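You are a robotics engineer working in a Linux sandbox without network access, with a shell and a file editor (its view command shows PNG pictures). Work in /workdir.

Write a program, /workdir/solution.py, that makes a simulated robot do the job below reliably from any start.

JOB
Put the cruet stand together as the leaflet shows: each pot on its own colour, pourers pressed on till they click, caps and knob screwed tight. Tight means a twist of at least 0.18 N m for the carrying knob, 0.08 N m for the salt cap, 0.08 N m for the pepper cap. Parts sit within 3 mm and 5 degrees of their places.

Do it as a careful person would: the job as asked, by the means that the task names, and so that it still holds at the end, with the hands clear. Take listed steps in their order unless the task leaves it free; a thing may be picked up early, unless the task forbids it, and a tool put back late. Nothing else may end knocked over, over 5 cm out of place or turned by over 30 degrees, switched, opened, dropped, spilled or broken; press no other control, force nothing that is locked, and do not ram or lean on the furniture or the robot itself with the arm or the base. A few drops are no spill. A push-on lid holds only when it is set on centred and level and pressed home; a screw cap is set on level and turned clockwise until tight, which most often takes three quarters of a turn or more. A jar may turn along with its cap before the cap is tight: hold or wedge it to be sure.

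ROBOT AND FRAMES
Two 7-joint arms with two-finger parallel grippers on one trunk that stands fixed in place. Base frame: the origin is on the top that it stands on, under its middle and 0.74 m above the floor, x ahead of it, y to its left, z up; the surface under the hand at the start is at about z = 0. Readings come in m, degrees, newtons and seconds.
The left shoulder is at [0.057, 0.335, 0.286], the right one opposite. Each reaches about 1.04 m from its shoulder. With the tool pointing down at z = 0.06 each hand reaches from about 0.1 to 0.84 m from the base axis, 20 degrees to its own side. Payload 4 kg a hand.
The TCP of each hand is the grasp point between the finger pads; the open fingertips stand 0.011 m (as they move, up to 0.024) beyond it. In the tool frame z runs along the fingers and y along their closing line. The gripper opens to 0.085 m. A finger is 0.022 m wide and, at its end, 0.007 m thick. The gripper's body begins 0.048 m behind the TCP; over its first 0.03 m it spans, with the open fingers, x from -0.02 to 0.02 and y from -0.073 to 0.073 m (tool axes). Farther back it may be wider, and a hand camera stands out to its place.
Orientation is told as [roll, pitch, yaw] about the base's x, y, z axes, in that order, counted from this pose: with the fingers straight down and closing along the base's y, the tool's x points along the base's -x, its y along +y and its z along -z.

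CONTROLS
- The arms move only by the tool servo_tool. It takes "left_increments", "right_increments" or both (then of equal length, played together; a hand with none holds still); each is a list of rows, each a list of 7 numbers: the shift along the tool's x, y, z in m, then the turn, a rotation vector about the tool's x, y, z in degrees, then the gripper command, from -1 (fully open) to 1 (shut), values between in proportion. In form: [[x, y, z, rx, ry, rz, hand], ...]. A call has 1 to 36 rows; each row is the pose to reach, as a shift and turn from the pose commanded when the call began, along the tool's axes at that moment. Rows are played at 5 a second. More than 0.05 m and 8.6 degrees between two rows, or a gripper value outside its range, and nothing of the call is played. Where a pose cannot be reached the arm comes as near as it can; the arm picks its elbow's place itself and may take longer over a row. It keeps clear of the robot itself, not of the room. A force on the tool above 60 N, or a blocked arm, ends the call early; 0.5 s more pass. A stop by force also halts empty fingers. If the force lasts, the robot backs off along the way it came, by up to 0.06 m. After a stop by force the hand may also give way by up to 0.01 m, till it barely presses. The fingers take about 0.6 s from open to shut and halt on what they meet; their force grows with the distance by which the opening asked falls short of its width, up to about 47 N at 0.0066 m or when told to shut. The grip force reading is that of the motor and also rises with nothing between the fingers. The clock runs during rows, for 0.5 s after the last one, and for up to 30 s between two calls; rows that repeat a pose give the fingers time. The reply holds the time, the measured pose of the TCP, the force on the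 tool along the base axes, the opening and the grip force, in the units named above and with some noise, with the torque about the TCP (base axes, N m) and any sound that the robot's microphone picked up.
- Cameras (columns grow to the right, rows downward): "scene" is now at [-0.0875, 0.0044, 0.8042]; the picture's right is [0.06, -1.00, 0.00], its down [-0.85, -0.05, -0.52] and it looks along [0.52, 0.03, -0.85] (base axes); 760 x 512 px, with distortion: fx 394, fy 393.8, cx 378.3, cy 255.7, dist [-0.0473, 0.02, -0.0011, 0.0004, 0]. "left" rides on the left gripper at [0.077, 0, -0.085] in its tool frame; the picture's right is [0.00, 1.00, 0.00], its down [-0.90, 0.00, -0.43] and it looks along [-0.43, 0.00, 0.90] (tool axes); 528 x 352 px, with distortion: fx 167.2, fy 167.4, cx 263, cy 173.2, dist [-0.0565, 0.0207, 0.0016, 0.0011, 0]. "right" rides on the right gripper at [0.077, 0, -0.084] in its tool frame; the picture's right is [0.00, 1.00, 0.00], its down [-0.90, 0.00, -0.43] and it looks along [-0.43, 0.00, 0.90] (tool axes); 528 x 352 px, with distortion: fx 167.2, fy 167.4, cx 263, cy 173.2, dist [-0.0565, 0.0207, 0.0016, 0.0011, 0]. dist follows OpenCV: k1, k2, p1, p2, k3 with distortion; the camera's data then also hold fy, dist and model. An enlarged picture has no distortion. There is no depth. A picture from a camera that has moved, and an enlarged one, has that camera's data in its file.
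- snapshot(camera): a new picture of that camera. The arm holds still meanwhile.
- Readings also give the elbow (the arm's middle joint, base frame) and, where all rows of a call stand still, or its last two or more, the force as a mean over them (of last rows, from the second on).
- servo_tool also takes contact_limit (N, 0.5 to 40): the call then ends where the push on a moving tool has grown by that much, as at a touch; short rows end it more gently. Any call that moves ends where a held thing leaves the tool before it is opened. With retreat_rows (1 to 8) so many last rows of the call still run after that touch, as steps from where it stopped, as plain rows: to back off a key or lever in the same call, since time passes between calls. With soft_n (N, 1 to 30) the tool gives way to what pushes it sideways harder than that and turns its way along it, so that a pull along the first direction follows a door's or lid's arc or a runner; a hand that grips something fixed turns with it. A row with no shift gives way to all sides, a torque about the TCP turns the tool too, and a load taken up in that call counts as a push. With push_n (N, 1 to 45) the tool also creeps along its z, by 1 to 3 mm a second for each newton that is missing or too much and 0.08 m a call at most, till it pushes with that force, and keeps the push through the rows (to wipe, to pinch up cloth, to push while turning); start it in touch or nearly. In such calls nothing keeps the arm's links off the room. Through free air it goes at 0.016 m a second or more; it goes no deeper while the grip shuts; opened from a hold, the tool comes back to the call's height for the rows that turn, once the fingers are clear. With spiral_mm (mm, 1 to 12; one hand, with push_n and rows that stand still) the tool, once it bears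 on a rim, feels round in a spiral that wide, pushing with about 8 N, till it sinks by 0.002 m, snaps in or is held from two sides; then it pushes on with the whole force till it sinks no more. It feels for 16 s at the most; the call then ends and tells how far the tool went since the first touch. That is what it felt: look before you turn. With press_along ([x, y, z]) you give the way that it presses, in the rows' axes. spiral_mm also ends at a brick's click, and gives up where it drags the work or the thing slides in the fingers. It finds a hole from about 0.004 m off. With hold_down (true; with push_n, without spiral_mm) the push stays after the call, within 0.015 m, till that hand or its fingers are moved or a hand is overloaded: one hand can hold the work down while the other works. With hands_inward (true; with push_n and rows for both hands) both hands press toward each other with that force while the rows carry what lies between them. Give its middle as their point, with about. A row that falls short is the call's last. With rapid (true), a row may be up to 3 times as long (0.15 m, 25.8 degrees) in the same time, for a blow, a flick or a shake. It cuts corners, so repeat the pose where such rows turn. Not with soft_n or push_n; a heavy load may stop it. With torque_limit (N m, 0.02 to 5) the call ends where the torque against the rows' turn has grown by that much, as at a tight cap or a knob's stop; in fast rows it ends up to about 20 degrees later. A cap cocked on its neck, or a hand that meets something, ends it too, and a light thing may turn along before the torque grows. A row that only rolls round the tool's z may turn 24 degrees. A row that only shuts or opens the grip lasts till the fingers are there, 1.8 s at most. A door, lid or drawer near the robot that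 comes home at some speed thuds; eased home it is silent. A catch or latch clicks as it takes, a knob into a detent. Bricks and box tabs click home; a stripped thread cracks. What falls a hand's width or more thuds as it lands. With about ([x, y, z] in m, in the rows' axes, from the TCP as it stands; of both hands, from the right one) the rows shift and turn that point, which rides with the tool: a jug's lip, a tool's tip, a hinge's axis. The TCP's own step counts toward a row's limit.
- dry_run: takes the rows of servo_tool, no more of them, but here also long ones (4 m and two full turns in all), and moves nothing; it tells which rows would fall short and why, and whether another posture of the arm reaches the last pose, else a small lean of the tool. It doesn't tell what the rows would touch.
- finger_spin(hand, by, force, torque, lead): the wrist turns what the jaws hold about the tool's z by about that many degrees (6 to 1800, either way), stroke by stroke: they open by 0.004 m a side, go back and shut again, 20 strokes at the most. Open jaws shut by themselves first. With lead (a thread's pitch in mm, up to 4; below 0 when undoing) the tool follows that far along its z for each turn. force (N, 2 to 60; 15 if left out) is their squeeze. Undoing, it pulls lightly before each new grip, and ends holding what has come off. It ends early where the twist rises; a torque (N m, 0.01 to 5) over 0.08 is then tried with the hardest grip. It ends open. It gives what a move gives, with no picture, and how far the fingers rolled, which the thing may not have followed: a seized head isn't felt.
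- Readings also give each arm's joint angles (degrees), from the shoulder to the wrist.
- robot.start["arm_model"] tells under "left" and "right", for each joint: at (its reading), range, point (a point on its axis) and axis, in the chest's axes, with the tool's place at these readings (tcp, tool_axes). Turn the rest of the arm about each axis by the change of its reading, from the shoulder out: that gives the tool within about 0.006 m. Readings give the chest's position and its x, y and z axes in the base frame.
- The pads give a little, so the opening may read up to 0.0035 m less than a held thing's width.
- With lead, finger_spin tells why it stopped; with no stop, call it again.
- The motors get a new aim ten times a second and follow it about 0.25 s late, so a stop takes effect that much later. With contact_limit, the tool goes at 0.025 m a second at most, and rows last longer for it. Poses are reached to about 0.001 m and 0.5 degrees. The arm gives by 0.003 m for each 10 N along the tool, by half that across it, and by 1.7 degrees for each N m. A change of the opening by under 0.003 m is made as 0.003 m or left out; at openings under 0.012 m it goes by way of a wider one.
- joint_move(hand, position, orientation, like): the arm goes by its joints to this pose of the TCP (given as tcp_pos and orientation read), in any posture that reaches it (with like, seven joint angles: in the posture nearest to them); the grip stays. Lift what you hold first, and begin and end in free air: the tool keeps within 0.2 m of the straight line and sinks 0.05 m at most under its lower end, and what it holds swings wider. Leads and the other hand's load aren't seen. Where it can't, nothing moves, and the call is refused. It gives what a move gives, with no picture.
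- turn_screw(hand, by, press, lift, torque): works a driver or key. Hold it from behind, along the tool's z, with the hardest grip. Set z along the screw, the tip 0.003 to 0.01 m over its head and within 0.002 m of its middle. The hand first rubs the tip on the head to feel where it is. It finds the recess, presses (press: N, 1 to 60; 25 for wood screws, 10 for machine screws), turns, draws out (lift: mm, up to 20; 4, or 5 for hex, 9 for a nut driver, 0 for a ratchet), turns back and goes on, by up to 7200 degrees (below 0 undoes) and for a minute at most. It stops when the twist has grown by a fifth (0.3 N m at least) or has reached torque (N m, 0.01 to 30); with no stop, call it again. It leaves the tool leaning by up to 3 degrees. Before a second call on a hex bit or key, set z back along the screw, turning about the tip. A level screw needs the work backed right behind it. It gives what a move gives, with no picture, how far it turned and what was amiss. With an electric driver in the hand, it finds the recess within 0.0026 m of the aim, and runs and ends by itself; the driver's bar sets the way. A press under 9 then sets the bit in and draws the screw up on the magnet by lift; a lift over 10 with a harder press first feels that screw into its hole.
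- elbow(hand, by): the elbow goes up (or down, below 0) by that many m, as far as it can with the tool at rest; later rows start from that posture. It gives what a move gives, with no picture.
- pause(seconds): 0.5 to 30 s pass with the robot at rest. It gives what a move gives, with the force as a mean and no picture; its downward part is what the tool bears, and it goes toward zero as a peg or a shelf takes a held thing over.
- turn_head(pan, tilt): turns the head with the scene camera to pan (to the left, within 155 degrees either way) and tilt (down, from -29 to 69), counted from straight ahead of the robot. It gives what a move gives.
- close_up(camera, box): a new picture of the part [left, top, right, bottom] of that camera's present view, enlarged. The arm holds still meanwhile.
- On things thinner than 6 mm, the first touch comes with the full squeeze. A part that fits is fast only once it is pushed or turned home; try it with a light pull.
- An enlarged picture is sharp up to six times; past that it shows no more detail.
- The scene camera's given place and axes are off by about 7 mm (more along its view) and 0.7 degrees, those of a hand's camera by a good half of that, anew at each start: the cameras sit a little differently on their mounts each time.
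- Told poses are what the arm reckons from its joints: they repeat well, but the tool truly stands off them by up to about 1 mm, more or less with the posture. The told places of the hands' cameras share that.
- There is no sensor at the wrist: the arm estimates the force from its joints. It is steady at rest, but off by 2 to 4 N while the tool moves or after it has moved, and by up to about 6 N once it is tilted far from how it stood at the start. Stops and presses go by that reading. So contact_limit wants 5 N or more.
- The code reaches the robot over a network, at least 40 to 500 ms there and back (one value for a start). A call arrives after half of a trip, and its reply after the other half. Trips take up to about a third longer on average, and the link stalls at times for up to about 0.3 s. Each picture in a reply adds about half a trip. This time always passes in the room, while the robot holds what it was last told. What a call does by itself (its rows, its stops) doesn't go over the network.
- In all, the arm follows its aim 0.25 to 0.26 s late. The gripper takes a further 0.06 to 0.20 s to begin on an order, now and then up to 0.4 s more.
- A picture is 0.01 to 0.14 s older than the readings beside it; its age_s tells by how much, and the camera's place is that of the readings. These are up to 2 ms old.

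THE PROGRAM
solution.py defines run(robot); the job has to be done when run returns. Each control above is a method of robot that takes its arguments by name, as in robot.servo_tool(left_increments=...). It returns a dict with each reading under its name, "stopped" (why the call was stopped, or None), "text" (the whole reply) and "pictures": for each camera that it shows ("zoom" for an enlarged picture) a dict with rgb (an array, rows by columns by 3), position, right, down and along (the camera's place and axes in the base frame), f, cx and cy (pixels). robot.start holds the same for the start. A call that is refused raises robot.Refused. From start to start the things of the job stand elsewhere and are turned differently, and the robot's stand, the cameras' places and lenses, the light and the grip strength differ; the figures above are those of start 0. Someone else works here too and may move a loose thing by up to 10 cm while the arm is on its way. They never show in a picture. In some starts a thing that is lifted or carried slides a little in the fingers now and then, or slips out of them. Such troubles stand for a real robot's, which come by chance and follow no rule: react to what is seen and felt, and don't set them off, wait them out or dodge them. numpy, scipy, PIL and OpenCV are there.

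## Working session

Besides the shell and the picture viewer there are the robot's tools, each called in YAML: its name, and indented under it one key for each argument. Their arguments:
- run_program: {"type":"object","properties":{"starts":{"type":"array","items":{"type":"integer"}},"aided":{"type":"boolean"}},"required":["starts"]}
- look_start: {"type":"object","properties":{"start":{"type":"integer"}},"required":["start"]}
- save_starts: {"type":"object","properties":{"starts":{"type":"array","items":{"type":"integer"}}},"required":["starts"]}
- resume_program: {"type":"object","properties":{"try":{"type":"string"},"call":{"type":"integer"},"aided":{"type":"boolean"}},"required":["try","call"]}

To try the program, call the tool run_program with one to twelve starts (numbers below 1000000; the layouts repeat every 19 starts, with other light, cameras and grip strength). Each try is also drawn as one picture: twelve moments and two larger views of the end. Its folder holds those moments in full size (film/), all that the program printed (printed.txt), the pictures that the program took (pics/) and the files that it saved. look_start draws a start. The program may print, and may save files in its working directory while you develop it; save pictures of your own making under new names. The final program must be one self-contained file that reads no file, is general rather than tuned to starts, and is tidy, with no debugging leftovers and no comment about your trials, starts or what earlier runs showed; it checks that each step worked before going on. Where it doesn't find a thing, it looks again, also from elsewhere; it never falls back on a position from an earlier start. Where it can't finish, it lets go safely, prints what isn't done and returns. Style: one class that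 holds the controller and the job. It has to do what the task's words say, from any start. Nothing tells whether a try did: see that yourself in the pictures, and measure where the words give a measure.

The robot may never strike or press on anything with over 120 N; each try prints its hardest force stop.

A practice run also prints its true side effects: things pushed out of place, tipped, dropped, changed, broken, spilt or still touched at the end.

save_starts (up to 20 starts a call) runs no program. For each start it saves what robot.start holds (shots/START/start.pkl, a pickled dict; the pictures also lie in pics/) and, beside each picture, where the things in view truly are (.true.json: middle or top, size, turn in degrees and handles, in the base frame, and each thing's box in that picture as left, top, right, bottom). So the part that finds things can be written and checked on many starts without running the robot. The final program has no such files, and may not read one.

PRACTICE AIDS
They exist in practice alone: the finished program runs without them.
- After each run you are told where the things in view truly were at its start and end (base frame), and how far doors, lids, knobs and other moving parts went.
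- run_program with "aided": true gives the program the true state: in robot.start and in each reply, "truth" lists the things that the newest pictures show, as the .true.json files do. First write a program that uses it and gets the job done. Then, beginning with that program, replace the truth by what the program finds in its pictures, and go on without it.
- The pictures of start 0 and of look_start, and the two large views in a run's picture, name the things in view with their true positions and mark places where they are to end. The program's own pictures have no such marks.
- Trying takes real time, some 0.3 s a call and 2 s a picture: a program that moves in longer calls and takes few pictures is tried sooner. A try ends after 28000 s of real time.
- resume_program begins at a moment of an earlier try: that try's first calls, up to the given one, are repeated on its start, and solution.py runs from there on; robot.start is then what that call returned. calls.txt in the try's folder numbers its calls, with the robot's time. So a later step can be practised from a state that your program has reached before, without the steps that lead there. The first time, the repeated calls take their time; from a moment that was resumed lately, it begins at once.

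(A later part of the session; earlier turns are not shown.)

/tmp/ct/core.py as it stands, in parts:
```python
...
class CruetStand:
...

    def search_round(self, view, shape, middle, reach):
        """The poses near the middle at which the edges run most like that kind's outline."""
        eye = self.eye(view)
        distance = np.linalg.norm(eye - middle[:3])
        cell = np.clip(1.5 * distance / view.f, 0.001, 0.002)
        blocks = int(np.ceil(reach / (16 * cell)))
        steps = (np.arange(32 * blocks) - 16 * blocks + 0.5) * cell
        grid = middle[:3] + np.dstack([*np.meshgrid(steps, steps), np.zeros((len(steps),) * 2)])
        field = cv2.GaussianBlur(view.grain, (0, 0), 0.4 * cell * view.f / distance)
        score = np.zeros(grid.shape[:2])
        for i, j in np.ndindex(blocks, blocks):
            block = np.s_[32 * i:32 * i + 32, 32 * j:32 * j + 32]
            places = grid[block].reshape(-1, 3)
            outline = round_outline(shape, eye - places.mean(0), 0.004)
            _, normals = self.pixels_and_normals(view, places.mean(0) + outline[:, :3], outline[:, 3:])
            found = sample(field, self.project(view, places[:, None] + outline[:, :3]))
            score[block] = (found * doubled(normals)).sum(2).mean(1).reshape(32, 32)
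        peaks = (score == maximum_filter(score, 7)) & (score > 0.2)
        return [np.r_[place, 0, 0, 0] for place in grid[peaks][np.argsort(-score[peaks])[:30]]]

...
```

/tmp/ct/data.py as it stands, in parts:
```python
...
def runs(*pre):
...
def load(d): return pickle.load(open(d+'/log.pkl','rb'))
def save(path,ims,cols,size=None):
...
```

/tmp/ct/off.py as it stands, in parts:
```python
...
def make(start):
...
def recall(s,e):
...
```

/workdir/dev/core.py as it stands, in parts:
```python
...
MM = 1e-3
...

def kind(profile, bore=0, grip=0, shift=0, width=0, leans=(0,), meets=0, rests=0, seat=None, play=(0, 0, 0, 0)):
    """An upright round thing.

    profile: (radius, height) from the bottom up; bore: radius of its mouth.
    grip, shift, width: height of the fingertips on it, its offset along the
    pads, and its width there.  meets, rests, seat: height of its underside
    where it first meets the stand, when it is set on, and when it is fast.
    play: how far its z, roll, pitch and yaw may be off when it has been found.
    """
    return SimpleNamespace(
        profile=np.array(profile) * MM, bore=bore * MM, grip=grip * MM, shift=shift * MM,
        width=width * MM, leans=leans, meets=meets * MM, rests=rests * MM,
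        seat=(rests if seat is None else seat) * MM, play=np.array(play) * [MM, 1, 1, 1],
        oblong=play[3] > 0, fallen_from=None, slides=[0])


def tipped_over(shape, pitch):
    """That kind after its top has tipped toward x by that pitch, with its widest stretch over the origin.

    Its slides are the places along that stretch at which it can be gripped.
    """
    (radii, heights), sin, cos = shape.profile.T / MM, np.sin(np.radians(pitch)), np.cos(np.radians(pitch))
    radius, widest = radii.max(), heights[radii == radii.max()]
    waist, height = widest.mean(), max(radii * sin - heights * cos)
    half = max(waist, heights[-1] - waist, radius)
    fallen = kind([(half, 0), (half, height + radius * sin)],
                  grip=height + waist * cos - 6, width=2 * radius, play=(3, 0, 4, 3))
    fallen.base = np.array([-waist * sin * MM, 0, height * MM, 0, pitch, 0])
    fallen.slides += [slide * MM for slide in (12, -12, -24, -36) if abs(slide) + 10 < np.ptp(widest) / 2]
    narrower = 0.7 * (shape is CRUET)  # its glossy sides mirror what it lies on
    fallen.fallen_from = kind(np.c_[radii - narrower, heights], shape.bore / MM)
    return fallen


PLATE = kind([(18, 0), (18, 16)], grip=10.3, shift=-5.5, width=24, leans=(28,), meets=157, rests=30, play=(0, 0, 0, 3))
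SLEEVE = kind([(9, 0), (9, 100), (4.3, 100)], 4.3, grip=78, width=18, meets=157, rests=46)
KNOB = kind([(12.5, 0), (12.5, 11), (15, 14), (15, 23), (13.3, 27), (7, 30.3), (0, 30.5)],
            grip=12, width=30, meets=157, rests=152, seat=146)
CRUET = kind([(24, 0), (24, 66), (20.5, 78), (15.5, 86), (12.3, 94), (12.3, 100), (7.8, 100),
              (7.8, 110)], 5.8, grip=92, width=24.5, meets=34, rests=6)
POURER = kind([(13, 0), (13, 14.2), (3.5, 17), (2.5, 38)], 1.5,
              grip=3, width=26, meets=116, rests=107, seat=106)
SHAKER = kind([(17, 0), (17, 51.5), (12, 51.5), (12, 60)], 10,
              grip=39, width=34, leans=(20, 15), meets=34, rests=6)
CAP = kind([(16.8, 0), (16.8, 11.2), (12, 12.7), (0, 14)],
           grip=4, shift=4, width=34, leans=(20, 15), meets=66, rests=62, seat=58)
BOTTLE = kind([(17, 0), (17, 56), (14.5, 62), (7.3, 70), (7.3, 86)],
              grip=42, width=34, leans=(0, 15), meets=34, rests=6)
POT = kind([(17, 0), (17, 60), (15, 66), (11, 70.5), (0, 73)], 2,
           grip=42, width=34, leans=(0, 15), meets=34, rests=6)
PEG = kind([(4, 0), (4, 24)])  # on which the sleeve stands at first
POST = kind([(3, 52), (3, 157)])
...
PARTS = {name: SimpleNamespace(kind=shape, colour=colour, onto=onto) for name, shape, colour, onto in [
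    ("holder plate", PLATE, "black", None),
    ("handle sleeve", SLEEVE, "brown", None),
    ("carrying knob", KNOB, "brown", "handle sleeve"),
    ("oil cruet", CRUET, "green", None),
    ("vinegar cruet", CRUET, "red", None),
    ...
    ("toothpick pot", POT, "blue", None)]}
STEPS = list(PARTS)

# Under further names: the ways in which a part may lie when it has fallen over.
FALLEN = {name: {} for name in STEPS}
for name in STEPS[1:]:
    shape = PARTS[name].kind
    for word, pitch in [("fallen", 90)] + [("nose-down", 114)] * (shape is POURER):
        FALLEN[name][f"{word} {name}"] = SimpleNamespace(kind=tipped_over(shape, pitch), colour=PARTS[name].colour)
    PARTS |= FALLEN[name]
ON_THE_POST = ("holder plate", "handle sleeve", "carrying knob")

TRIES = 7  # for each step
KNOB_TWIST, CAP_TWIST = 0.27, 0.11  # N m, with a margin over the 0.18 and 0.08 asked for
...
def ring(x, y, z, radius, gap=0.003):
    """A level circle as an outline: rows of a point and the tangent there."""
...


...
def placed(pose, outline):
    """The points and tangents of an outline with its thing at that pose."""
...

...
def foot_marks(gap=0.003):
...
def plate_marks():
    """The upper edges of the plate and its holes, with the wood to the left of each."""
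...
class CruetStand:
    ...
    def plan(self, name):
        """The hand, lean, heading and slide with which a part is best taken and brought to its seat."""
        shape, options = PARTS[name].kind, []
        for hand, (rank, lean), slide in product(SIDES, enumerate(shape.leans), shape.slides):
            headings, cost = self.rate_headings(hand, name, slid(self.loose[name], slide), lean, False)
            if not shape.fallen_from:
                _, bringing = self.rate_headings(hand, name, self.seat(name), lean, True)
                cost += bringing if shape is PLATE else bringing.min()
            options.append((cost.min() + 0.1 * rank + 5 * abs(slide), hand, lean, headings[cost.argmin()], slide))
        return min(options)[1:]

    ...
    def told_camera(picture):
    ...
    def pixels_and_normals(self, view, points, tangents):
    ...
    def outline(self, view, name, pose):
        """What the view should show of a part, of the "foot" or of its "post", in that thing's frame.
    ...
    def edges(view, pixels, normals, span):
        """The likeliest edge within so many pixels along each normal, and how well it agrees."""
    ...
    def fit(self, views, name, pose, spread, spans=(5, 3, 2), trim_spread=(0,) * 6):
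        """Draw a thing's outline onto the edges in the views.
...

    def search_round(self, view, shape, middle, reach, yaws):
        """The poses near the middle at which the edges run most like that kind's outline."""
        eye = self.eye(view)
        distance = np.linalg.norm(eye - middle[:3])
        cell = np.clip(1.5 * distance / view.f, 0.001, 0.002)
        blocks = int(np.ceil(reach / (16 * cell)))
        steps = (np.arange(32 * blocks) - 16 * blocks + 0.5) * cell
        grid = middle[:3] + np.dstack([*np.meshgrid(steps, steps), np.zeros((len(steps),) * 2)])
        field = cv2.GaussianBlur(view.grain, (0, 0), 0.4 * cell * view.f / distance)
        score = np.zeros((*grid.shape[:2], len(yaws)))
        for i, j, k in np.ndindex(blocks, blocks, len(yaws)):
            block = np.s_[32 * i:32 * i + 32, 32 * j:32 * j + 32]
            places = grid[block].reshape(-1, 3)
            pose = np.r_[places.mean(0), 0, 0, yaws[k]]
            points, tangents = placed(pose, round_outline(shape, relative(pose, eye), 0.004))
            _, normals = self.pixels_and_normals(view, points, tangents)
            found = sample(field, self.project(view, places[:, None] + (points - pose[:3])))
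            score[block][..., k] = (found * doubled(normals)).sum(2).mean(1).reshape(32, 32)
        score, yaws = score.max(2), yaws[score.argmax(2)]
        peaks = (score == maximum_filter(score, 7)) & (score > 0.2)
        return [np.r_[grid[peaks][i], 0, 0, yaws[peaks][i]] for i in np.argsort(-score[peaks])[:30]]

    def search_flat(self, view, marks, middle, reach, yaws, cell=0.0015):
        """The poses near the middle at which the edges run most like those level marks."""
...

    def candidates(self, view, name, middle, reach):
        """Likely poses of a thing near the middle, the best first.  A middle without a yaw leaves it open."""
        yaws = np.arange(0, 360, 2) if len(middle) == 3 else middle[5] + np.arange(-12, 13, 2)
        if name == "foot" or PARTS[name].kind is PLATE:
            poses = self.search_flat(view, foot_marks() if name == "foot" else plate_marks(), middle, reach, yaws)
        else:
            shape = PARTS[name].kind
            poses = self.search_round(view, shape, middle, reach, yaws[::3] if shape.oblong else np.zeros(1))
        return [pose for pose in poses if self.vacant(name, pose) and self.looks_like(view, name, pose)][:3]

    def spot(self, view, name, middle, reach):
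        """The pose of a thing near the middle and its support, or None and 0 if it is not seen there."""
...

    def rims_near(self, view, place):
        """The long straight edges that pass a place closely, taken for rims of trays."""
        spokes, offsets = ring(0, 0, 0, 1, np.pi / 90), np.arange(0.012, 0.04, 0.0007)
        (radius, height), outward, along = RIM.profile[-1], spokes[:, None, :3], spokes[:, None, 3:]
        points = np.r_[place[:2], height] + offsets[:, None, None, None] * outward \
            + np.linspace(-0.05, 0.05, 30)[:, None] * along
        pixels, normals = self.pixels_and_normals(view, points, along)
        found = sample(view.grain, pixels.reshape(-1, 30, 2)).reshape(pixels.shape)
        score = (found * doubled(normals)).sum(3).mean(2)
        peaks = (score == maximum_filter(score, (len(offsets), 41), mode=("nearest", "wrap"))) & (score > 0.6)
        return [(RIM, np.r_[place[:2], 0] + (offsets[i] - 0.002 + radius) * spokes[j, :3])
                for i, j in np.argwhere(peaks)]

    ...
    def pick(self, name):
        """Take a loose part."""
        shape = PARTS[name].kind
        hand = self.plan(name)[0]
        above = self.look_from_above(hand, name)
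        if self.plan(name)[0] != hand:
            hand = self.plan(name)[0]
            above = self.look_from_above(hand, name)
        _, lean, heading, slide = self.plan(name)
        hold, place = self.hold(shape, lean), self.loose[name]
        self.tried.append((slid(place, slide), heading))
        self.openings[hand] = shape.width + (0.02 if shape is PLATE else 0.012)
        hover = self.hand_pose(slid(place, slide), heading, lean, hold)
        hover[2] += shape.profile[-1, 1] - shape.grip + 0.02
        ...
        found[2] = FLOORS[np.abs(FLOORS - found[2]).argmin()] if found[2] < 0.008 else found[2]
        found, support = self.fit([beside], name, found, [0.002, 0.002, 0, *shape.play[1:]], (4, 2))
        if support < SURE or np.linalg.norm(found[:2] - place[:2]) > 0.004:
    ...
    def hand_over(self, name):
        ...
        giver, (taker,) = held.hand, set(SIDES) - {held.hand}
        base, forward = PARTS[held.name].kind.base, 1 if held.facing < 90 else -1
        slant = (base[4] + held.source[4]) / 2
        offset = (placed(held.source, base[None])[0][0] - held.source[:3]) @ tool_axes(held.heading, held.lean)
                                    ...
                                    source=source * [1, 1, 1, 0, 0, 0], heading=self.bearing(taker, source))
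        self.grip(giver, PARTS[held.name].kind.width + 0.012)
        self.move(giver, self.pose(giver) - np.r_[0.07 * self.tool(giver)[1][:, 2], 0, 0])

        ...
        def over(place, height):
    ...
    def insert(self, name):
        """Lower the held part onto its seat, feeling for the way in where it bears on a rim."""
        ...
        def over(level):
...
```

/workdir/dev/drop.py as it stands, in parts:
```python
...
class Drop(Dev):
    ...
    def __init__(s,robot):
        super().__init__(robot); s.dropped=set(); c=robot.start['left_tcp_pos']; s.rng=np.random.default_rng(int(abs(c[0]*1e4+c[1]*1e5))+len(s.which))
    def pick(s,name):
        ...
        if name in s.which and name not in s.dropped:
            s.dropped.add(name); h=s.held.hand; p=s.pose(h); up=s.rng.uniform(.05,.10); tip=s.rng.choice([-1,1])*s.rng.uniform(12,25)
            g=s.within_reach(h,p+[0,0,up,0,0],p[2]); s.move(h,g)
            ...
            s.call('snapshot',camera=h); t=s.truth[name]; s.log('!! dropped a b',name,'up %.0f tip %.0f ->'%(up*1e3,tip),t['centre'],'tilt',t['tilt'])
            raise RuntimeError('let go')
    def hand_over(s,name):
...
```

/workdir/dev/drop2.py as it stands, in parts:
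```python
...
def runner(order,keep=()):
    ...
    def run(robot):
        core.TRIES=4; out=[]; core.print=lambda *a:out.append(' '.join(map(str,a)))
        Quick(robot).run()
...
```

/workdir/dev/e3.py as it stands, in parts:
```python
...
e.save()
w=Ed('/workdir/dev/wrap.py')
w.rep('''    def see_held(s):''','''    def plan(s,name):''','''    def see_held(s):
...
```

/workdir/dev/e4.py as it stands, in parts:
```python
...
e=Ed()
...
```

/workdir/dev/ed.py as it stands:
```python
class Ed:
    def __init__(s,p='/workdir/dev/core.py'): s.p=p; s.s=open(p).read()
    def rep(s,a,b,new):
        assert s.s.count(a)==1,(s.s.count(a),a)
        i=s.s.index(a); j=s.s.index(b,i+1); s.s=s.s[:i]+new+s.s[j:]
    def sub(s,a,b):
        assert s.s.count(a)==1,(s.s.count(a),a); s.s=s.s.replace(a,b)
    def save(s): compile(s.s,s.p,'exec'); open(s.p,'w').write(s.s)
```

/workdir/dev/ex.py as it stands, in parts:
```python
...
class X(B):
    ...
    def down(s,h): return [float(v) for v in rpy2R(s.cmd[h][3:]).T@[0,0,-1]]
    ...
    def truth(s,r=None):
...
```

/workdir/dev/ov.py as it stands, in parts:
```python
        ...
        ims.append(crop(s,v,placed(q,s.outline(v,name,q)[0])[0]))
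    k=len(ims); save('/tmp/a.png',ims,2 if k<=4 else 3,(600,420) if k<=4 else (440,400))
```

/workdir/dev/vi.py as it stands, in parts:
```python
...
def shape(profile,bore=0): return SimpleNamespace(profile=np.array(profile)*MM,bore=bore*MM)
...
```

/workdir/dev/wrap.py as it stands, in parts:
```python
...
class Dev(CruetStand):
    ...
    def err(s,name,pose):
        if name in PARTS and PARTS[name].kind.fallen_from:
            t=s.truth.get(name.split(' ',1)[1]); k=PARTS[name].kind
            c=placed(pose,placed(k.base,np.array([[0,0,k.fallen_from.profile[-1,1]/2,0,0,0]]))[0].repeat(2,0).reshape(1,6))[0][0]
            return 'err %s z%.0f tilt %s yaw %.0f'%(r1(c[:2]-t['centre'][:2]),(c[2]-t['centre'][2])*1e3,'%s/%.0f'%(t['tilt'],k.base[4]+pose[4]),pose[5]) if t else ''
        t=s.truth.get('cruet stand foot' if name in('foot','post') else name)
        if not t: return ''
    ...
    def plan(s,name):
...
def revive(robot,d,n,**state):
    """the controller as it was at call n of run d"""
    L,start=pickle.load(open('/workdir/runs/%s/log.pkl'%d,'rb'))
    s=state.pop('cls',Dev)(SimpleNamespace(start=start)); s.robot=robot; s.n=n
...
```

```bash
cd /workdir/dev; cat > mp.py <<'E'
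"""mp.py run:n ... : logged pictures of several runs"""
from off import *
import glob
ims=[]; cache={}
for a in sys.argv[1:]:
    run,n=a.split(':'); d=glob.glob('/workdir/runs/'+run)[0]
    L,_=cache.setdefault(d,load(d)); e=[e for e in L if e['n']<=int(n)][-1]; im=cv2.imdecode(e['jpg'],1).copy()
    cv2.putText(im,f"{run[-7:]} {e['n']} {e['cam']} {e['by'][8:22]}",(4,20),0,.7,(255,0,255),2); ims.append(im)
k=len(ims); save('/tmp/a.png',ims,1 if k==1 else 2 if k<=4 else 3,(900,640) if k==1 else (600,420) if k<=4 else (440,310))
E
for r in 0:287:304 1:204:220 3:344:362 1:394:418; do IFS=: read s a b <<<"$r"; echo == $s; awk -v a=$a -v b=$b '$1>=a && $1<=b' ../runs/032_start$s/dev.txt | grep -v "  \. " | grep -v "spot look_from_above.*\(pourer\|cruet\|knob\|sleeve\)" | cut -c1-150; done
```

```text
== 0
287 737 !! dropped a b pepper cap up 90 tip -20 -> [0.391, 0.195, 0.011] tilt 180
287 737 !! trouble pepper cap let go
288 738 == mount pepper cap
292 746   spot search 292 pepper cap sup 0.00 
293 746   spot search 293 pepper cap sup 0.78 err [1.4, -0.3] z0 tilt 180
294 746   spot search 294 fallen pepper cap sup 0.00 
294 746  plan pepper cap slide 0 right 20 133
298 787   spot look_from_above 298 pepper cap sup 0.77 err [-0.1, -0.3] z0 tilt 180
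298 787  rims [(-42, 25)]
298 787  plan pepper cap slide 0 right 20 -42
298 787  plan pepper cap slide 0 right 20 -42
303 806   fit pick [298, 303] pepper cap sup 0.67 [391.1, 194.6, 7.5] moved [0.2, -0.0, 3.5] [0.0, 0.0, 0.0] err [0.1, -0.4] z4 tilt 180
303 806   fit pick [303] pepper cap sup 0.32 [390.9, 194.7, 4.0] moved [-0.2, 0.1, 0.0] [0.0, 0.0, 0.0] err [-0.1, -0.3] z0 tilt 180
== 1
204 571 !! dropped a b salt cap up 91 tip 24 -> [0.568, 0.292, 0.011] tilt 180
204 571 !! trouble salt cap let go
205 573 == mount salt cap
208 576   spot search 208 salt cap sup 0.00 
209 576   spot search 209 salt cap sup 0.92 err [1.4, 1.0] z0 tilt 180
210 576   spot search 210 fallen salt cap sup 0.48 err [344.2, 108.2] z9 tilt 180/90 yaw 292
211 576   spot search 211 fallen salt cap sup 0.48 err [346.5, 109.0] z9 tilt 180/90 yaw 292
212 576   spot search 212 fallen salt cap sup 0.00 
212 576  plan salt cap slide 0 left 20 70
215 620   spot look_from_above 215 pepper cap sup 0.87 err [-0.5, 0.6] z0 tilt 0
215 620   spot look_from_above 215 piri-piri bottle sup 0.00 
215 620   spot look_from_above 215 toothpick pot sup 0.00 
216 620   spot look_from_above 216 salt cap sup 0.89 err [-0.5, 0.4] z0 tilt 180
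216 620  rims []
216 620  plan salt cap slide 0 left 20 70
216 620  plan salt cap slide 0 left 20 70
220 635   fit pick [216, 220] salt cap sup 0.85 [567.5, 292.5, 6.7] moved [-0.0, 0.1, 2.7] [0.0, 0.0, 0.0] err [-0.5, 0.5] z3 tilt 180
220 635   fit pick [220] salt cap sup 0.41 [567.6, 292.7, 4.0] moved [0.1, 0.2, 0.0] [0.0, 0.0, 0.0] err [-0.4, 0.7] z0 tilt 180
== 3
344 1202 !! dropped a b salt cap up 58 tip -19 -> [0.586, 0.072, 0.007] tilt 180
344 1202 !! trouble salt cap let go
345 1205 == mount salt cap
349 1213   spot search 349 salt cap sup 0.00 
350 1213   spot search 350 salt cap sup 0.69 err [-2.6, 0.4] z4 tilt 180
351 1213   spot search 351 fallen salt cap sup 0.57 err [302.6, -363.4] z14 tilt 180/90 yaw 73
352 1213   spot search 352 fallen salt cap sup 0.56 err [304.2, -363.9] z13 tilt 180/90 yaw 73
353 1213   spot search 353 fallen salt cap sup 0.49 err [328.4, -400.9] z14 tilt 180/90 yaw 71
353 1213  plan salt cap slide 0 left 15 23
356 1259   spot look_from_above 356 pepper cap sup 0.00 
357 1259   spot look_from_above 357 salt cap sup 0.95 err [-1.2, -0.4] z4 tilt 180
357 1259  rims [(84, 37)]
357 1259  plan salt cap slide 0 left 15 43
357 1259  plan salt cap slide 0 left 15 43
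361 1277   fit pick [357, 361] salt cap sup 0.88 [584.7, 71.7, 2.6] moved [-0.1, 0.0, -1.4] [0.0, 0.0, 0.0] err [-1.3, -0.3] z3 tilt 180
361 1277   fit pick [361] salt cap sup 0.72 [585.5, 72.3, 4.0] moved [0.7, 0.7, 0.0] [0.0, 0.0, 0.0] err [-0.5, 0.3] z4 tilt 180
== 1
394 1191 !! dropped a b toothpick pot up 74 tip -15 -> [0.445, 0.238, 0.021] tilt 90
394 1191 !! trouble toothpick pot let go
395 1192 == mount toothpick pot
398 1196   spot search 398 fallen toothpick pot sup 0.57 err [-7.4, 2.3] z-1 tilt 90/86 yaw 167
407 1311   spot search 407 fallen toothpick pot sup 0.61 err [-4.0, 2.6] z-5 tilt 90/87 yaw 167
407 1311  plan fallen toothpick pot slide 0 left 0 -13
413 1350   spot look_from_above 413 fallen toothpick pot sup 0.58 err [-2.7, 1.5] z-6 tilt 90/90 yaw 167
413 1350  rims [(-90, 19), (78, 20)]
413 1350  plan fallen toothpick pot slide 0 left 0 -13
413 1350  plan fallen toothpick pot slide 0 left 0 -13
417 1364   fit pick [413, 417] fallen toothpick pot sup 0.45 [448.4, 238.5, 1.2] moved [-0.2, 0.5, 3.3] [0.0, -1.0, 0.5] err [-2.7, 1.9] z-3 tilt 90/8
417 1364   fit pick [417] fallen toothpick pot sup 0.50 [448.6, 238.6, 0.0] moved [0.2, 0.1, 0.0] [0.0, 0.6, 0.4] err [-2.7, 2.0] z-4 tilt 90/90 yaw 1
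```

```bash
cd /workdir/dev; python mp.py 032_start0:293 032_start0:298 032_start0:303 032_start1:209 032_start1:216 032_start1:220 032_start1:398 032_start1:413 032_start1:417
```

```text
(no output)
```

View /tmp/a.png

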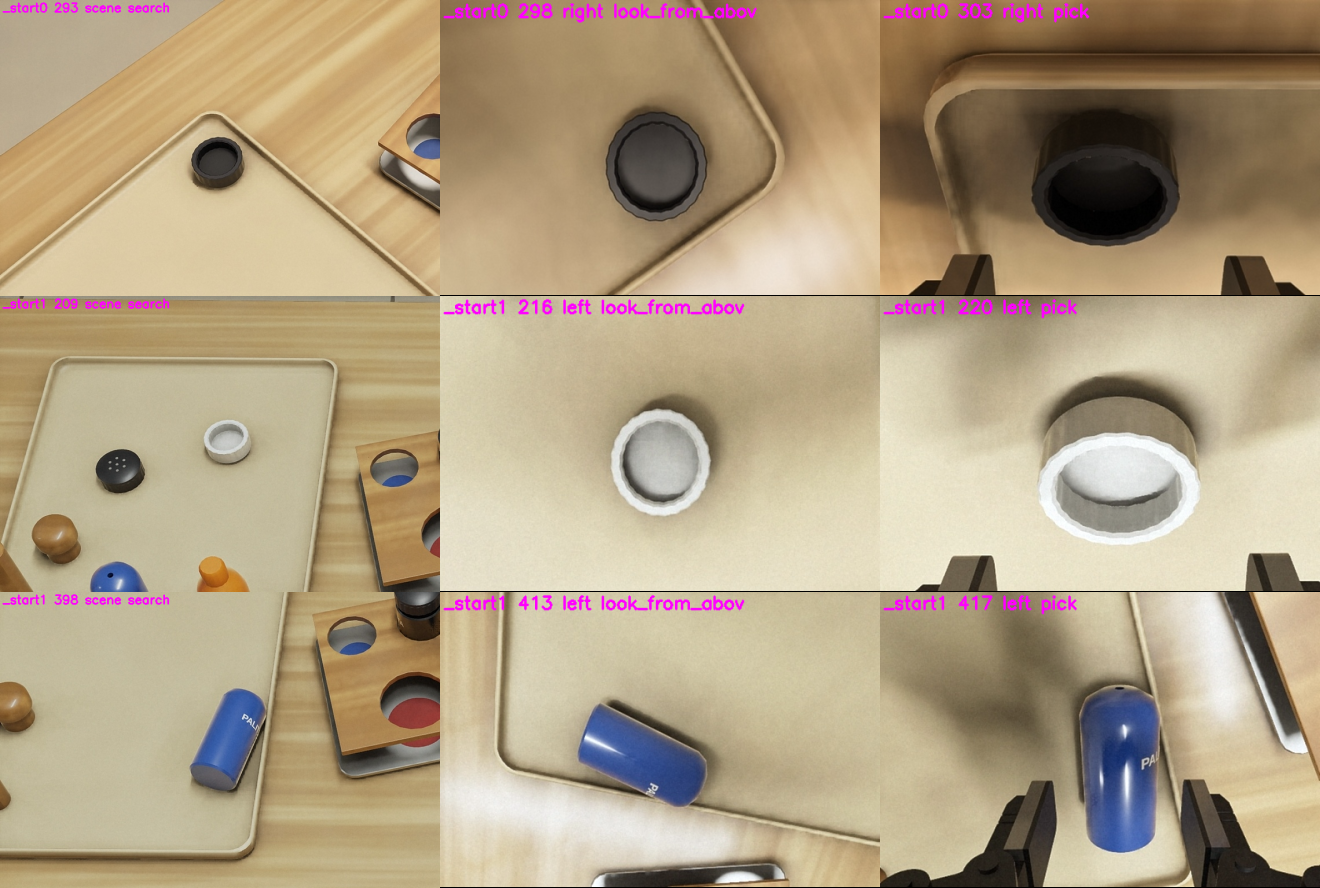

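```bash
cd /workdir/dev; for r in 0:435:512 3:115:236 2:101:135 3:589:602; do IFS=: read s a b <<<"$r"; echo == $s; awk -v a=$a -v b=$b '$1>=a && $1<=b' ../runs/032_start$s/dev.txt | grep -v "  \. " | grep -v "sup 0.00\|fit match\|fit on_seat" | cut -c1-130; done; awk '$1>=594 && $1<=600' ../runs/032_start3/dev.txt | grep "  \. " | cut -c1-200
```

```text
== 0
435 1210 == mount toothpick pot
439 1216   spot search 439 fallen toothpick pot sup 0.54 err [-5.6, 8.1] z3 tilt 91/90 yaw 119
448 1332   spot search 448 fallen toothpick pot sup 0.58 err [-1.3, 7.8] z6 tilt 91/90 yaw 120
469 1446 !! trouble toothpick pot the toothpick pot is not to be seen
469 1446 == mount toothpick pot
473 1452   spot search 473 fallen toothpick pot sup 0.56 err [-6.0, 8.4] z3 tilt 91/91 yaw 119
482 1565   spot search 482 fallen toothpick pot sup 0.57 err [-1.4, 8.1] z6 tilt 91/90 yaw 120
503 1667 !! trouble toothpick pot the toothpick pot is not to be seen
503 1667 == mount toothpick pot
507 1673   spot search 507 fallen toothpick pot sup 0.48 err [0.4, -2.3] z2 tilt 91/91 yaw 119
508 1673   spot search 508 fallen toothpick pot sup 0.74 err [-1.1, -0.6] z4 tilt 91/90 yaw 300
508 1673  plan fallen toothpick pot slide 0 left 0 -60
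511 1713   spot look_from_above 511 handle sleeve sup 0.79 err [0.4, 0.2] z0 tilt 0
512 1713   spot look_from_above 512 fallen toothpick pot sup 0.74 err [0.5, -0.2] z-1 tilt 91/89 yaw 300
512 1713  rims [(-148, 14), (48, 24), (-132, 31)]
512 1713  plan fallen toothpick pot slide -0.012 left 0 -60
512 1713  plan fallen toothpick pot slide -0.012 left 0 -60
== 3
115 348 == mount salt shaker
155 524   spot search 155 fallen salt shaker sup 0.45 err [-223.1, -6.7] z1 tilt 90/92 yaw 268
156 524   spot search 156 fallen salt shaker sup 0.55 err [-203.8, -6.9] z1 tilt 90/95 yaw 266
157 524   spot search 157 fallen salt shaker sup 0.48 err [-188.4, -7.7] z-0 tilt 90/96 yaw 265
167 571   spot search 167 fallen salt shaker sup 0.59 err [0.3, -1.0] z2 tilt 90/90 yaw 93
189 672 !! trouble salt shaker the salt shaker is not to be seen
189 672 == mount salt shaker
228 844   spot search 228 fallen salt shaker sup 0.44 err [-206.2, -7.6] z0 tilt 90/92 yaw 267
229 844   spot search 229 fallen salt shaker sup 0.50 err [-188.6, -7.9] z-0 tilt 90/96 yaw 265
230 844   spot search 230 fallen salt shaker sup 0.62 err [-0.5, 0.2] z-0 tilt 90/89 yaw 93
230 844  plan fallen salt shaker slide 0.012 left 0 -87
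235 894   spot look_from_above 235 salt cap sup 0.79 err [-1.2, -0.3] z0 tilt 0
235 894   spot look_from_above 235 pepper cap sup 0.75 err [-1.1, -0.0] z0 tilt 0
235 894   spot look_from_above 235 piri-piri bottle sup 0.64 err [-0.9, -0.5] z0 tilt 0
235 894   spot look_from_above 235 toothpick pot sup 0.68 err [-1.3, 0.2] z0 tilt 0
235 894   spot look_from_above 235 handle sleeve sup 0.88 err [-0.6, -0.1] z0 tilt 0
235 894   spot look_from_above 235 carrying knob sup 0.97 err [-0.4, -0.0] z0 tilt 0
236 894   spot look_from_above 236 fallen salt shaker sup 0.71 err [-0.3, -0.3] z-1 tilt 90/87 yaw 93
236 894  rims []
236 894  plan fallen salt shaker slide 0.012 left 0 -87
236 894  plan fallen salt shaker slide 0.012 left 0 -87
== 2
101 278 == mount salt shaker
116 327   spot search 116 fallen salt shaker sup 0.45 err [32.8, 21.4] z-5 tilt 116/90 yaw 204
117 327   spot search 117 fallen salt shaker sup 0.46 err [-8.6, 8.3] z-5 tilt 116/90 yaw 24
== 3
589 1917 == mount piri-piri bottle
593 1925   spot search 593 fallen piri-piri bottle sup 0.69 err [-0.2, 0.3] z-2 tilt 91/93 yaw 62
593 1925  plan fallen piri-piri bottle slide 0.012 left 0 62
596 1964   spot look_from_above 596 toothpick pot sup 0.80 err [-0.5, 0.3] z0 tilt 0
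596 1964   spot look_from_above 596 handle sleeve sup 0.80 err [-0.4, 0.3] z0 tilt 0
596 1964   spot look_from_above 596 carrying knob sup 0.96 err [-1.0, -0.5] z0 tilt 0
597 1964   spot look_from_above 597 fallen piri-piri bottle sup 0.65 err [-0.5, 0.5] z0 tilt 91/85 yaw 63
597 1964  rims [(-24, 15)]
597 1964  plan fallen piri-piri bottle slide 0.012 left 0 63
597 1964  plan fallen piri-piri bottle slide 0.012 left 0 63
600 1976 !! trouble piri-piri bottle something is in the way over the fallen piri-piri bottle
602 1980 == mount piri-piri bottle
602 1980  plan fallen piri-piri bottle slide 0.012 left 0 63
594 1962   . servo l 22  [437.0, 156.9, 358.9] [97.6, -0.2] F [-0.3, -2.7, 0.5] Tz -0.11 w 0.0423 J67 [85.3, -126.4] 
595 1964   . servo l 6  [436.0, 156.7, 220.2] [97.1, -0.2] F [-0.1, -1.0, 1.7] Tz 0.18 w 0.0423 J67 [61.3, -127.6] 
598 1970   . servo l 12  [434.1, 228.7, 154.5] [63.3, 0.2] F [0.0, -1.3, 0.3] Tz 0.03 w 0.0464 J67 [48.2, -88.3] 
599 1974   . servo l 20 {'contact_limit': 6} [434.9, 229.6, 97.0] [63.3, 0.2] F [0.6, -0.9, 1.9] Tz 0.11 w 0.0464 J67 [38.3, -91.4] ['TOUCH']
600 1976   . servo l 6 {'contact_limit': 6} [435.8, 229.5, 96.8] [62.9, 0.2] F [1.2, -2.0, 1.5] Tz 0.09 w 0.0464 J67 [38.3, -91.1] ['TOUCH']
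```

```bash
cd /workdir/dev; python mp.py 032_start0:439 032_start3:119 032_start3:236 032_start2:105 032_start2:116 032_start3:593 032_start3:596 032_start3:597 032_start3:156
```

```text
(no output)
```

View /tmp/a.png

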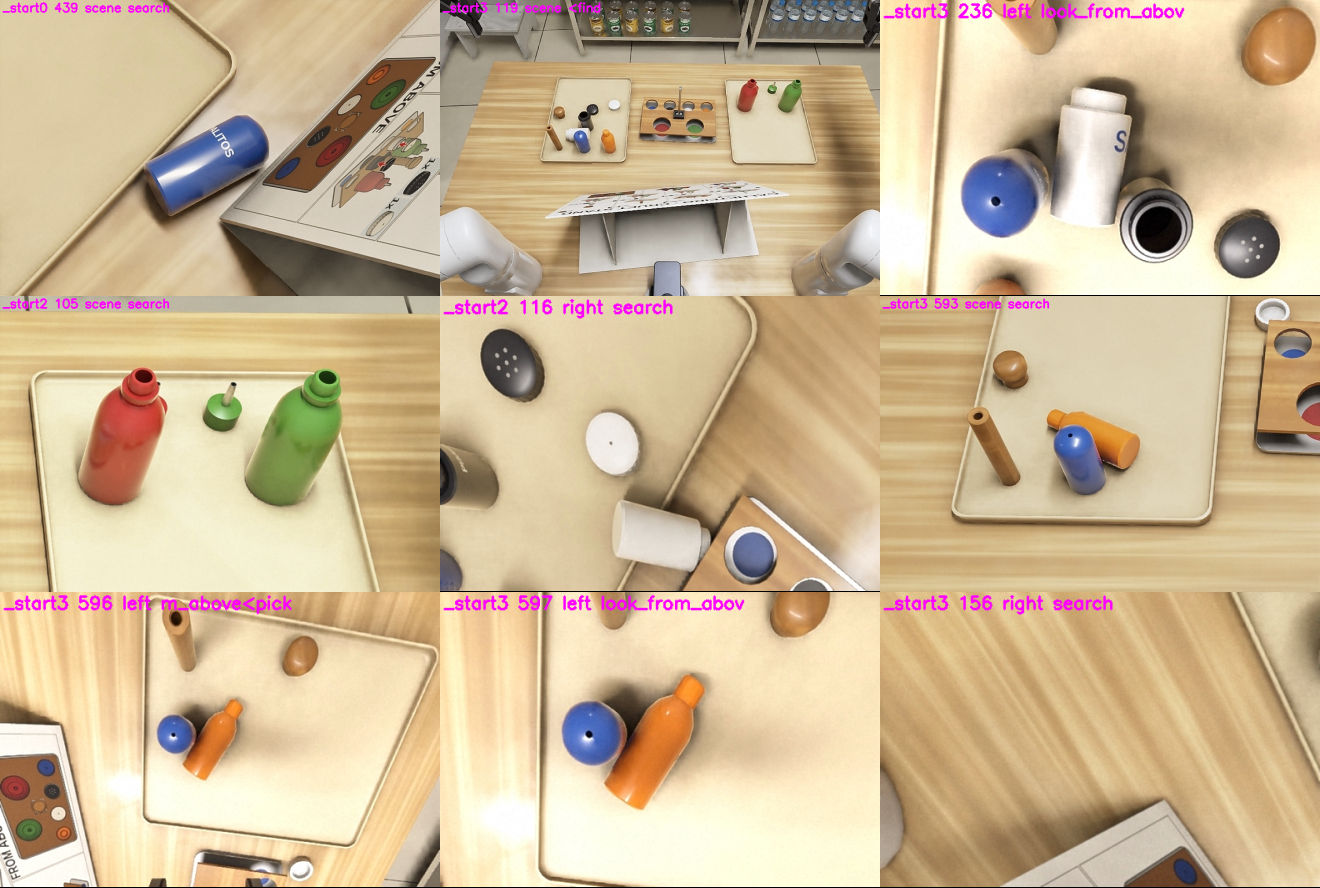

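```bash
cd /workdir/dev; cat > /tmp/s4.py <<'E'
import sys,glob; sys.path.insert(0,'/workdir/dev')
from off import *
import core,collections
for bore in (12.6,13.0,13.4):
    OV=kind([(12,0),(16.8,2.8),(16.8,14)],bore,grip=6,width=34)
    R=collections.defaultdict(list)
    for n in('salt cap','pepper cap'): PARTS['o '+n]=SimpleNamespace(kind=OV,colour=PARTS[n].colour)
    for d in sorted(glob.glob('/workdir/runs/032_*'))+sorted(glob.glob('/workdir/runs/027_*')):
        L,start=load(d); s=make(start)
        for e in L:
            by=e['by'].split('<')[1]
            if not e['by'].startswith('look_at') or by not in('pick','look_from_above','search'): continue
            for name in('salt cap','pepper cap'):
                t=e['truth'].get(name)
                if not t or t['centre'][2]>.015: continue
                p=e['pic']; o,a=s.told_camera(p); r=(np.array(t['centre'])-o)@a; px=np.array([p['cx'],p['cy']])+p['f']*r[:2]/r[2]
                size=np.array(cv2.imdecode(e['jpg'],cv2.IMREAD_REDUCED_GRAYSCALE_8).shape[::-1])*8
                if np.abs(px-size/2).max()>size[1]*.12: continue
                v=recall(s,e)
                if s.stand is None: continue
                s.loose.pop(name,None); tp=np.r_[t['centre'][:2],t['centre'][2]-.007,0,0,0]
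                a=[s.fit([v],f,tp,[.004,.004,0,0,0,0])[1] for f in(name,'o '+name)]
                R[by,e['cam']=='scene',name,t['tilt']>90].append(a)
    print('bore',bore)
    for k,v in sorted(R.items()):
        v=np.array(v); print(k,len(v),'upright %.2f-%.2f  over %.2f-%.2f  diff %.2f..%.2f'%(v[:,0].min(),v[:,0].max(),v[:,1].min(),v[:,1].max(),(v[:,1]-v[:,0]).min(),(v[:,1]-v[:,0]).max())) if bore==13 or k[3] else 0
E
python /tmp/s4.py
```

```text
bore 12.6
('look_from_above', False, 'pepper cap', True) 1 upright 0.83-0.83  over 0.66-0.66  diff -0.17..-0.17
('look_from_above', False, 'salt cap', True) 4 upright 0.79-0.88  over 0.76-0.80  diff -0.12..-0.03
('pick', False, 'pepper cap', True) 1 upright 0.34-0.34  over 0.58-0.58  diff 0.24..0.24
('pick', False, 'salt cap', True) 4 upright 0.34-0.47  over 0.75-0.77  diff 0.30..0.41
('search', True, 'pepper cap', True) 2 upright 0.76-0.78  over 0.67-0.69  diff -0.09..-0.09
('search', True, 'salt cap', True) 2 upright 0.70-0.92  over 0.67-0.79  diff -0.13..-0.03
bore 13.0
('look_from_above', False, 'pepper cap', False) 16 upright 0.28-0.95  over 0.24-0.60  diff -0.61..-0.04
('look_from_above', False, 'pepper cap', True) 1 upright 0.83-0.83  over 0.77-0.77  diff -0.06..-0.06
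('look_from_above', False, 'salt cap', False) 14 upright 0.93-0.98  over 0.48-0.65  diff -0.47..-0.27
('look_from_above', False, 'salt cap', True) 4 upright 0.79-0.88  over 0.86-0.90  diff -0.02..0.11
('pick', False, 'pepper cap', False) 13 upright 0.36-0.85  over 0.13-0.41  diff -0.62..0.05
('pick', False, 'pepper cap', True) 1 upright 0.34-0.34  over 0.68-0.68  diff 0.34..0.34
('pick', False, 'salt cap', False) 12 upright 0.44-0.88  over 0.20-0.46  diff -0.59..-0.01
('pick', False, 'salt cap', True) 4 upright 0.34-0.47  over 0.79-0.85  diff 0.39..0.46
('search', False, 'pepper cap', False) 7 upright 0.77-0.87  over 0.44-0.49  diff -0.43..-0.28
('search', False, 'salt cap', False) 5 upright 0.82-0.87  over 0.25-0.59  diff -0.60..-0.25
('search', True, 'pepper cap', False) 25 upright 0.32-0.93  over 0.20-0.63  diff -0.73..-0.08
('search', True, 'pepper cap', True) 2 upright 0.76-0.78  over 0.69-0.69  diff -0.09..-0.07
('search', True, 'salt cap', False) 15 upright 0.75-0.87  over 0.19-0.61  diff -0.58..-0.22
('search', True, 'salt cap', True) 2 upright 0.70-0.92  over 0.73-0.91  diff -0.01..0.03
bore 13.4
('look_from_above', False, 'pepper cap', True) 1 upright 0.83-0.83  over 0.60-0.60  diff -0.23..-0.23
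('look_from_above', False, 'salt cap', True) 4 upright 0.79-0.88  over 0.72-0.78  diff -0.16..-0.02
('pick', False, 'pepper cap', True) 1 upright 0.34-0.34  over 0.67-0.67  diff 0.32..0.32
('pick', False, 'salt cap', True) 4 upright 0.34-0.47  over 0.66-0.75  diff 0.27..0.41
('search', True, 'pepper cap', True) 2 upright 0.76-0.78  over 0.75-0.75  diff -0.02..-0.01
('search', True, 'salt cap', True) 2 upright 0.70-0.92  over 0.71-0.92  diff -0.00..0.02
```

```bash
cd /workdir/dev; cat > /tmp/s5.py <<'E'
import sys,glob; sys.path.insert(0,'/workdir/dev')
from off import *
import core,collections
R=collections.defaultdict(list)
for d in sorted(glob.glob('/workdir/runs/032_*'))+sorted(glob.glob('/workdir/runs/02[5678]_*'))+['/workdir/runs/030_start101']:
    try: L,start=load(d)
    except Exception: continue
    s=make(start)
    for e in L:
        by=e['by'].split('<')[1]
        if not e['by'].startswith('look_at') or by not in('look_from_above',): continue
        for name in('salt cap','pepper cap'):
            t=e['truth'].get(name)
            if not t or t['centre'][2]>.015: continue
            p=e['pic']; o,a=s.told_camera(p); r=(np.array(t['centre'])-o)@a; px=np.array([p['cx'],p['cy']])+p['f']*r[:2]/r[2]
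            size=np.array(cv2.imdecode(e['jpg'],cv2.IMREAD_REDUCED_GRAYSCALE_8).shape[::-1])*8
            if np.abs(px-size/2).max()>size[1]*.12: continue
            v=recall(s,e); s.loose.pop(name,None); tp=np.r_[t['centre'][:2],.004,0,0,0]
            q,sup=s.spot(v,name,tp,.015)
            if q is None: print(d,e['n'],name,'none'); continue
            pixels,normals=s.pixels_and_normals(v,*placed(q,ring(0,0,.014,.013)))
            R[name,t['tilt']>90].append([s.edges(v,pixels,normals,k)[1].mean() for k in(1.5,3,5)])
for k,v in sorted(R.items()):
    v=np.array(v); print(k,len(v),'min',v.min(0).round(2),'max',v.max(0).round(2))
E
python /tmp/s5.py
```

```text
('pepper cap', False) 24 min [0.1  0.2  0.21] max [0.34 0.45 0.46]
('pepper cap', True) 1 min [0.74 0.76 0.92] max [0.74 0.76 0.92]
('salt cap', False) 23 min [0.03 0.05 0.06] max [0.12 0.13 0.17]
('salt cap', True) 4 min [0.76 0.92 0.92] max [0.87 0.94 0.94]
```

```bash
cd /workdir/dev; python - <<'E'
from ed import Ed
e=Ed()
e.sub('''def kind(profile, bore=0, grip=0, shift=0, width=0, leans=(0,), meets=0, rests=0, seat=None, play=(0, 0, 0, 0)):
    """An upright round thing.
''','''def kind(profile, bore=0, grip=0, shift=0, width=0, leans=(0,), meets=0, rests=0, seat=None,
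         play=(0, 0, 0, 0), base=(0, 0, 0)):
    """An upright round thing.
''')
e.sub('''    play: how far its z, roll, pitch and yaw may be off when it has been found.
''','''    play: how far its z, roll, pitch and yaw may be off when it has been found.
    base: x, z and pitch of its true underside, if it is a part that has fallen over.
''')
e.sub('''        oblong=play[3] > 0, fallen_from=None, slides=[0])''','''        base=np.array([base[0] * MM, 0, base[1] * MM, 0, base[2], 0]), oblong=play[3] > 0, lying=None, slides=[0])''')
e.rep('def tipped_over','PLATE = kind','''def tipped_over(shape, pitch):
    """That kind after its top has tipped toward x by that pitch, with its widest stretch over the origin.

    Its profile only bounds the shape that is lying there.  Its slides are the places at which it can be gripped.
    """
    (radii, heights), sin, cos = shape.profile.T / MM, np.sin(np.radians(pitch)), np.cos(np.radians(pitch))
    radius, widest = radii.max(), heights[radii == radii.max()]
    waist, height = widest.mean(), max(radii * sin - heights * cos)
    half = max(waist, heights[-1] - waist, radius)
    fallen = kind([(half, 0), (half, height + radius * sin)], grip=height + waist * cos - 6, width=2 * radius,
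                  play=(3, 0, 4, 3), base=(-waist * sin, height, pitch))
    fallen.slides += [slide * MM for slide in (12, -12, -24, -36) if abs(slide) + 10 < np.ptp(widest) / 2]
    narrower = 0.7 * (shape is CRUET)  # its glossy sides mirror what it lies on
    fallen.lying = kind(np.c_[radii - narrower, heights], shape.bore / MM)
    return fallen


''')
e.sub('''PEG = kind(''','''OVERTURNED_CAP = kind([(12, 0), (16.8, 2.8), (16.8, 14)], 13,
                      grip=4, shift=4, width=34, leans=(20, 15), base=(0, 14, 180))
PEG = kind(''')
e.rep('STEPS = list(PARTS)','TRIES = 7','''STEPS = list(PARTS)
ON_THE_POST = STEPS[:3]

# The ways in which parts may lie when they have fallen over.  Such forms count as further parts.
WAYS = [(CAP, "overturned", OVERTURNED_CAP), (POURER, "nose-down", tipped_over(POURER, 114))] + [
    (shape, "fallen", tipped_over(shape, 90)) for shape in (SLEEVE, KNOB, CRUET, POURER, SHAKER, BOTTLE, POT)]
FALLEN = {name: {f"{word} {name}": SimpleNamespace(kind=form, colour=part.colour)
                 for shape, word, form in WAYS if shape is part.kind} for name, part in PARTS.items()}
PARTS |= {name: part for forms in FALLEN.values() for name, part in forms.items()}

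''')
e.sub('''            if not shape.fallen_from:
                _, bringing''','''            if name in STEPS:
                _, bringing''')
e.s=e.s.replace('fallen_from','lying')
e.rep('    def candidates(','        return [pose for pose in poses if self.vacant','''    def candidates(self, view, name, middle, reach):
        """Likely poses of a thing near the middle, the best first.  A middle without a yaw leaves it open."""
        if name == "foot" or PARTS[name].kind is PLATE:
            yaws = np.arange(0, 360, 2) if len(middle) == 3 else middle[5] + np.arange(-12, 13, 2)
            poses = self.search_flat(view, foot_marks() if name == "foot" else plate_marks(), middle, reach, yaws)
        else:
            poses = self.search_round(view, PARTS[name].kind, middle, reach)
''')
e.sub('''    def search_round(self, view, shape, middle, reach, yaws):
        """The poses near the middle at which the edges run most like that kind's outline."""
        eye = self.eye(view)
''','''    def search_round(self, view, shape, middle, reach):
        """The poses near the middle at which the edges run most like that kind's outline."""
        eye, yaws = self.eye(view), np.arange(0, 360, 6 if shape.lying else 360)
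''')
e.sub('''    def rims_near(self''','''    def shows_mouth(self, view, place):
        """Whether a cap at that place lies upside down."""
        mouth = ring(0, 0, OVERTURNED_CAP.profile[-1, 1], OVERTURNED_CAP.bore)
        return self.edges(view, *self.pixels_and_normals(view, *placed(place, mouth)), 5)[1].mean() > 0.7

    def rims_near(self''')
e.sub('''        _, lean, heading, slide = self.plan(name)
''','''        if shape is CAP and self.shows_mouth(above, self.loose[name]):
            self.loose["overturned " + name] = self.loose.pop(name)
            raise RuntimeError(f"the {name} lies upside down")
        _, lean, heading, slide = self.plan(name)
''')
e.sub('''[0.002, 0.002, 0, *shape.play[1:]], (4, 2))''','''[0.002, 0.002, 0, 0, 0, shape.play[3]], (4, 2))''')
e.sub('''        base, forward = PARTS[held.name].kind.base, 1 if held.facing < 90 else -1
''','''        form = PARTS[held.name].kind
        base, forward = form.base, -1 if form.lying and held.facing > 90 else 1
''')
e.sub('''        self.grip(giver, PARTS[held.name].kind.width + 0.012)''','''        self.grip(giver, form.width + 0.012)''')
e.save()
E
sed -i 's/kind.fallen_from/kind.lying/; s/k.fallen_from/k.lying/g' wrap.py ov.py
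python - <<'E'
import re
p='/workdir/dev/wrap.py'; s=open(p).read()
s=s.replace("""t=s.truth.get('cruet stand foot' if name in('foot','post') else name)""","""t=s.truth.get('cruet stand foot' if name in('foot','post') else name.replace('overturned ',''))""")
open(p,'w').write(s)
E
python re1.py 032_start0 439:pot 448:pot 473:pot 482:pot 507:pot 512:pot; python re1.py 032_start1 398:pot 407:pot 413:pot;  python re1.py 032_start3 167:salt\ sh 230:salt\ sh 236:salt\ sh; python re1.py 031_start103 345:vinegar\ c 388:vinegar\ c
```

```text
/workdir/runs/032_start0
439 scene toothpick pot off 3 tilt 91 | toot 0.00  | fall 0.74 [  2.   0. 300.] | 
448 right toothpick pot off 11 tilt 91 | toot 0.00  | fall 0.64 [  3.   1. 300.] | 
473 scene toothpick pot off 5 tilt 91 | toot 0.00  | fall 0.73 [  2.   0. 300.] | 
482 right toothpick pot off 10 tilt 91 | toot 0.00  | fall 0.65 [  2.   1. 300.] | 
507 scene toothpick pot off 3 tilt 91 | toot 0.00  | fall 0.75 [  2.   0. 300.] | 
512 left toothpick pot off 14 tilt 91 | toot 0.00  | fall 0.71 [ -2.  -1. 300.] | 
/workdir/runs/032_start1
398 scene toothpick pot off 8 tilt 90 | toot 0.00  | fall 0.63 [  2.  -3. 167.] | 
407 right toothpick pot off 21 tilt 90 | toot 0.00  | fall 0.75 [ -1.  -1. 346.] | 
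413 left toothpick pot off 13 tilt 90 | toot 0.00  | fall 0.71 [  0.  -1. 347.] | 
/workdir/runs/032_start3
167 left salt shaker off 6 tilt 90 | salt 0.00  | fall 0.58 [ 6.  0. 93.] | 
230 right salt shaker off 19 tilt 90 | salt 0.00  | fall 0.61 [ 4. -1. 93.] | 
236 left salt shaker off 3 tilt 90 | salt 0.00  | fall 0.71 [ 3. -3. 93.] | 
/workdir/runs/031_start103
345 right vinegar cruet off 15 tilt 85 | vine 0.00  | fall 0.76 [ 4. -6. 33.] | 
388 right vinegar cruet off 21 tilt 85 | vine 0.00  | fall 0.73 [ 4. -6. 33.] | 
```

```bash
cd /workdir/dev; python - <<'E'
p='/workdir/dev/drop.py'; s=open(p).read()
s=s.replace("s.dropped.add(name); h=","s.count[name]=s.count.get(name,0)+1; h=").replace("s.dropped=set();","s.dropped=set(); s.count={};")
s=s.replace("            raise RuntimeError('let go')","            if t['tilt']>45 or s.count[name]>=3: s.dropped.add(name)\n            raise RuntimeError('let go')")
open(p,'w').write(s)
p='/workdir/dev/drop2.py'; s=open(p).read()
s=s.replace("core.TRIES=4","core.TRIES=7")
open(p,'w').write(s)
E
cd ..; cat > solution.py <<'E'
import sys; sys.path.insert(0,'/workdir/dev')
from drop2 import runner
run=runner(['holder plate','salt shaker','pepper shaker','salt cap','pepper cap','toothpick pot'],keep=('salt shaker','pepper shaker'))
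E
python -c "import solution"
```

```text
(no output)
```

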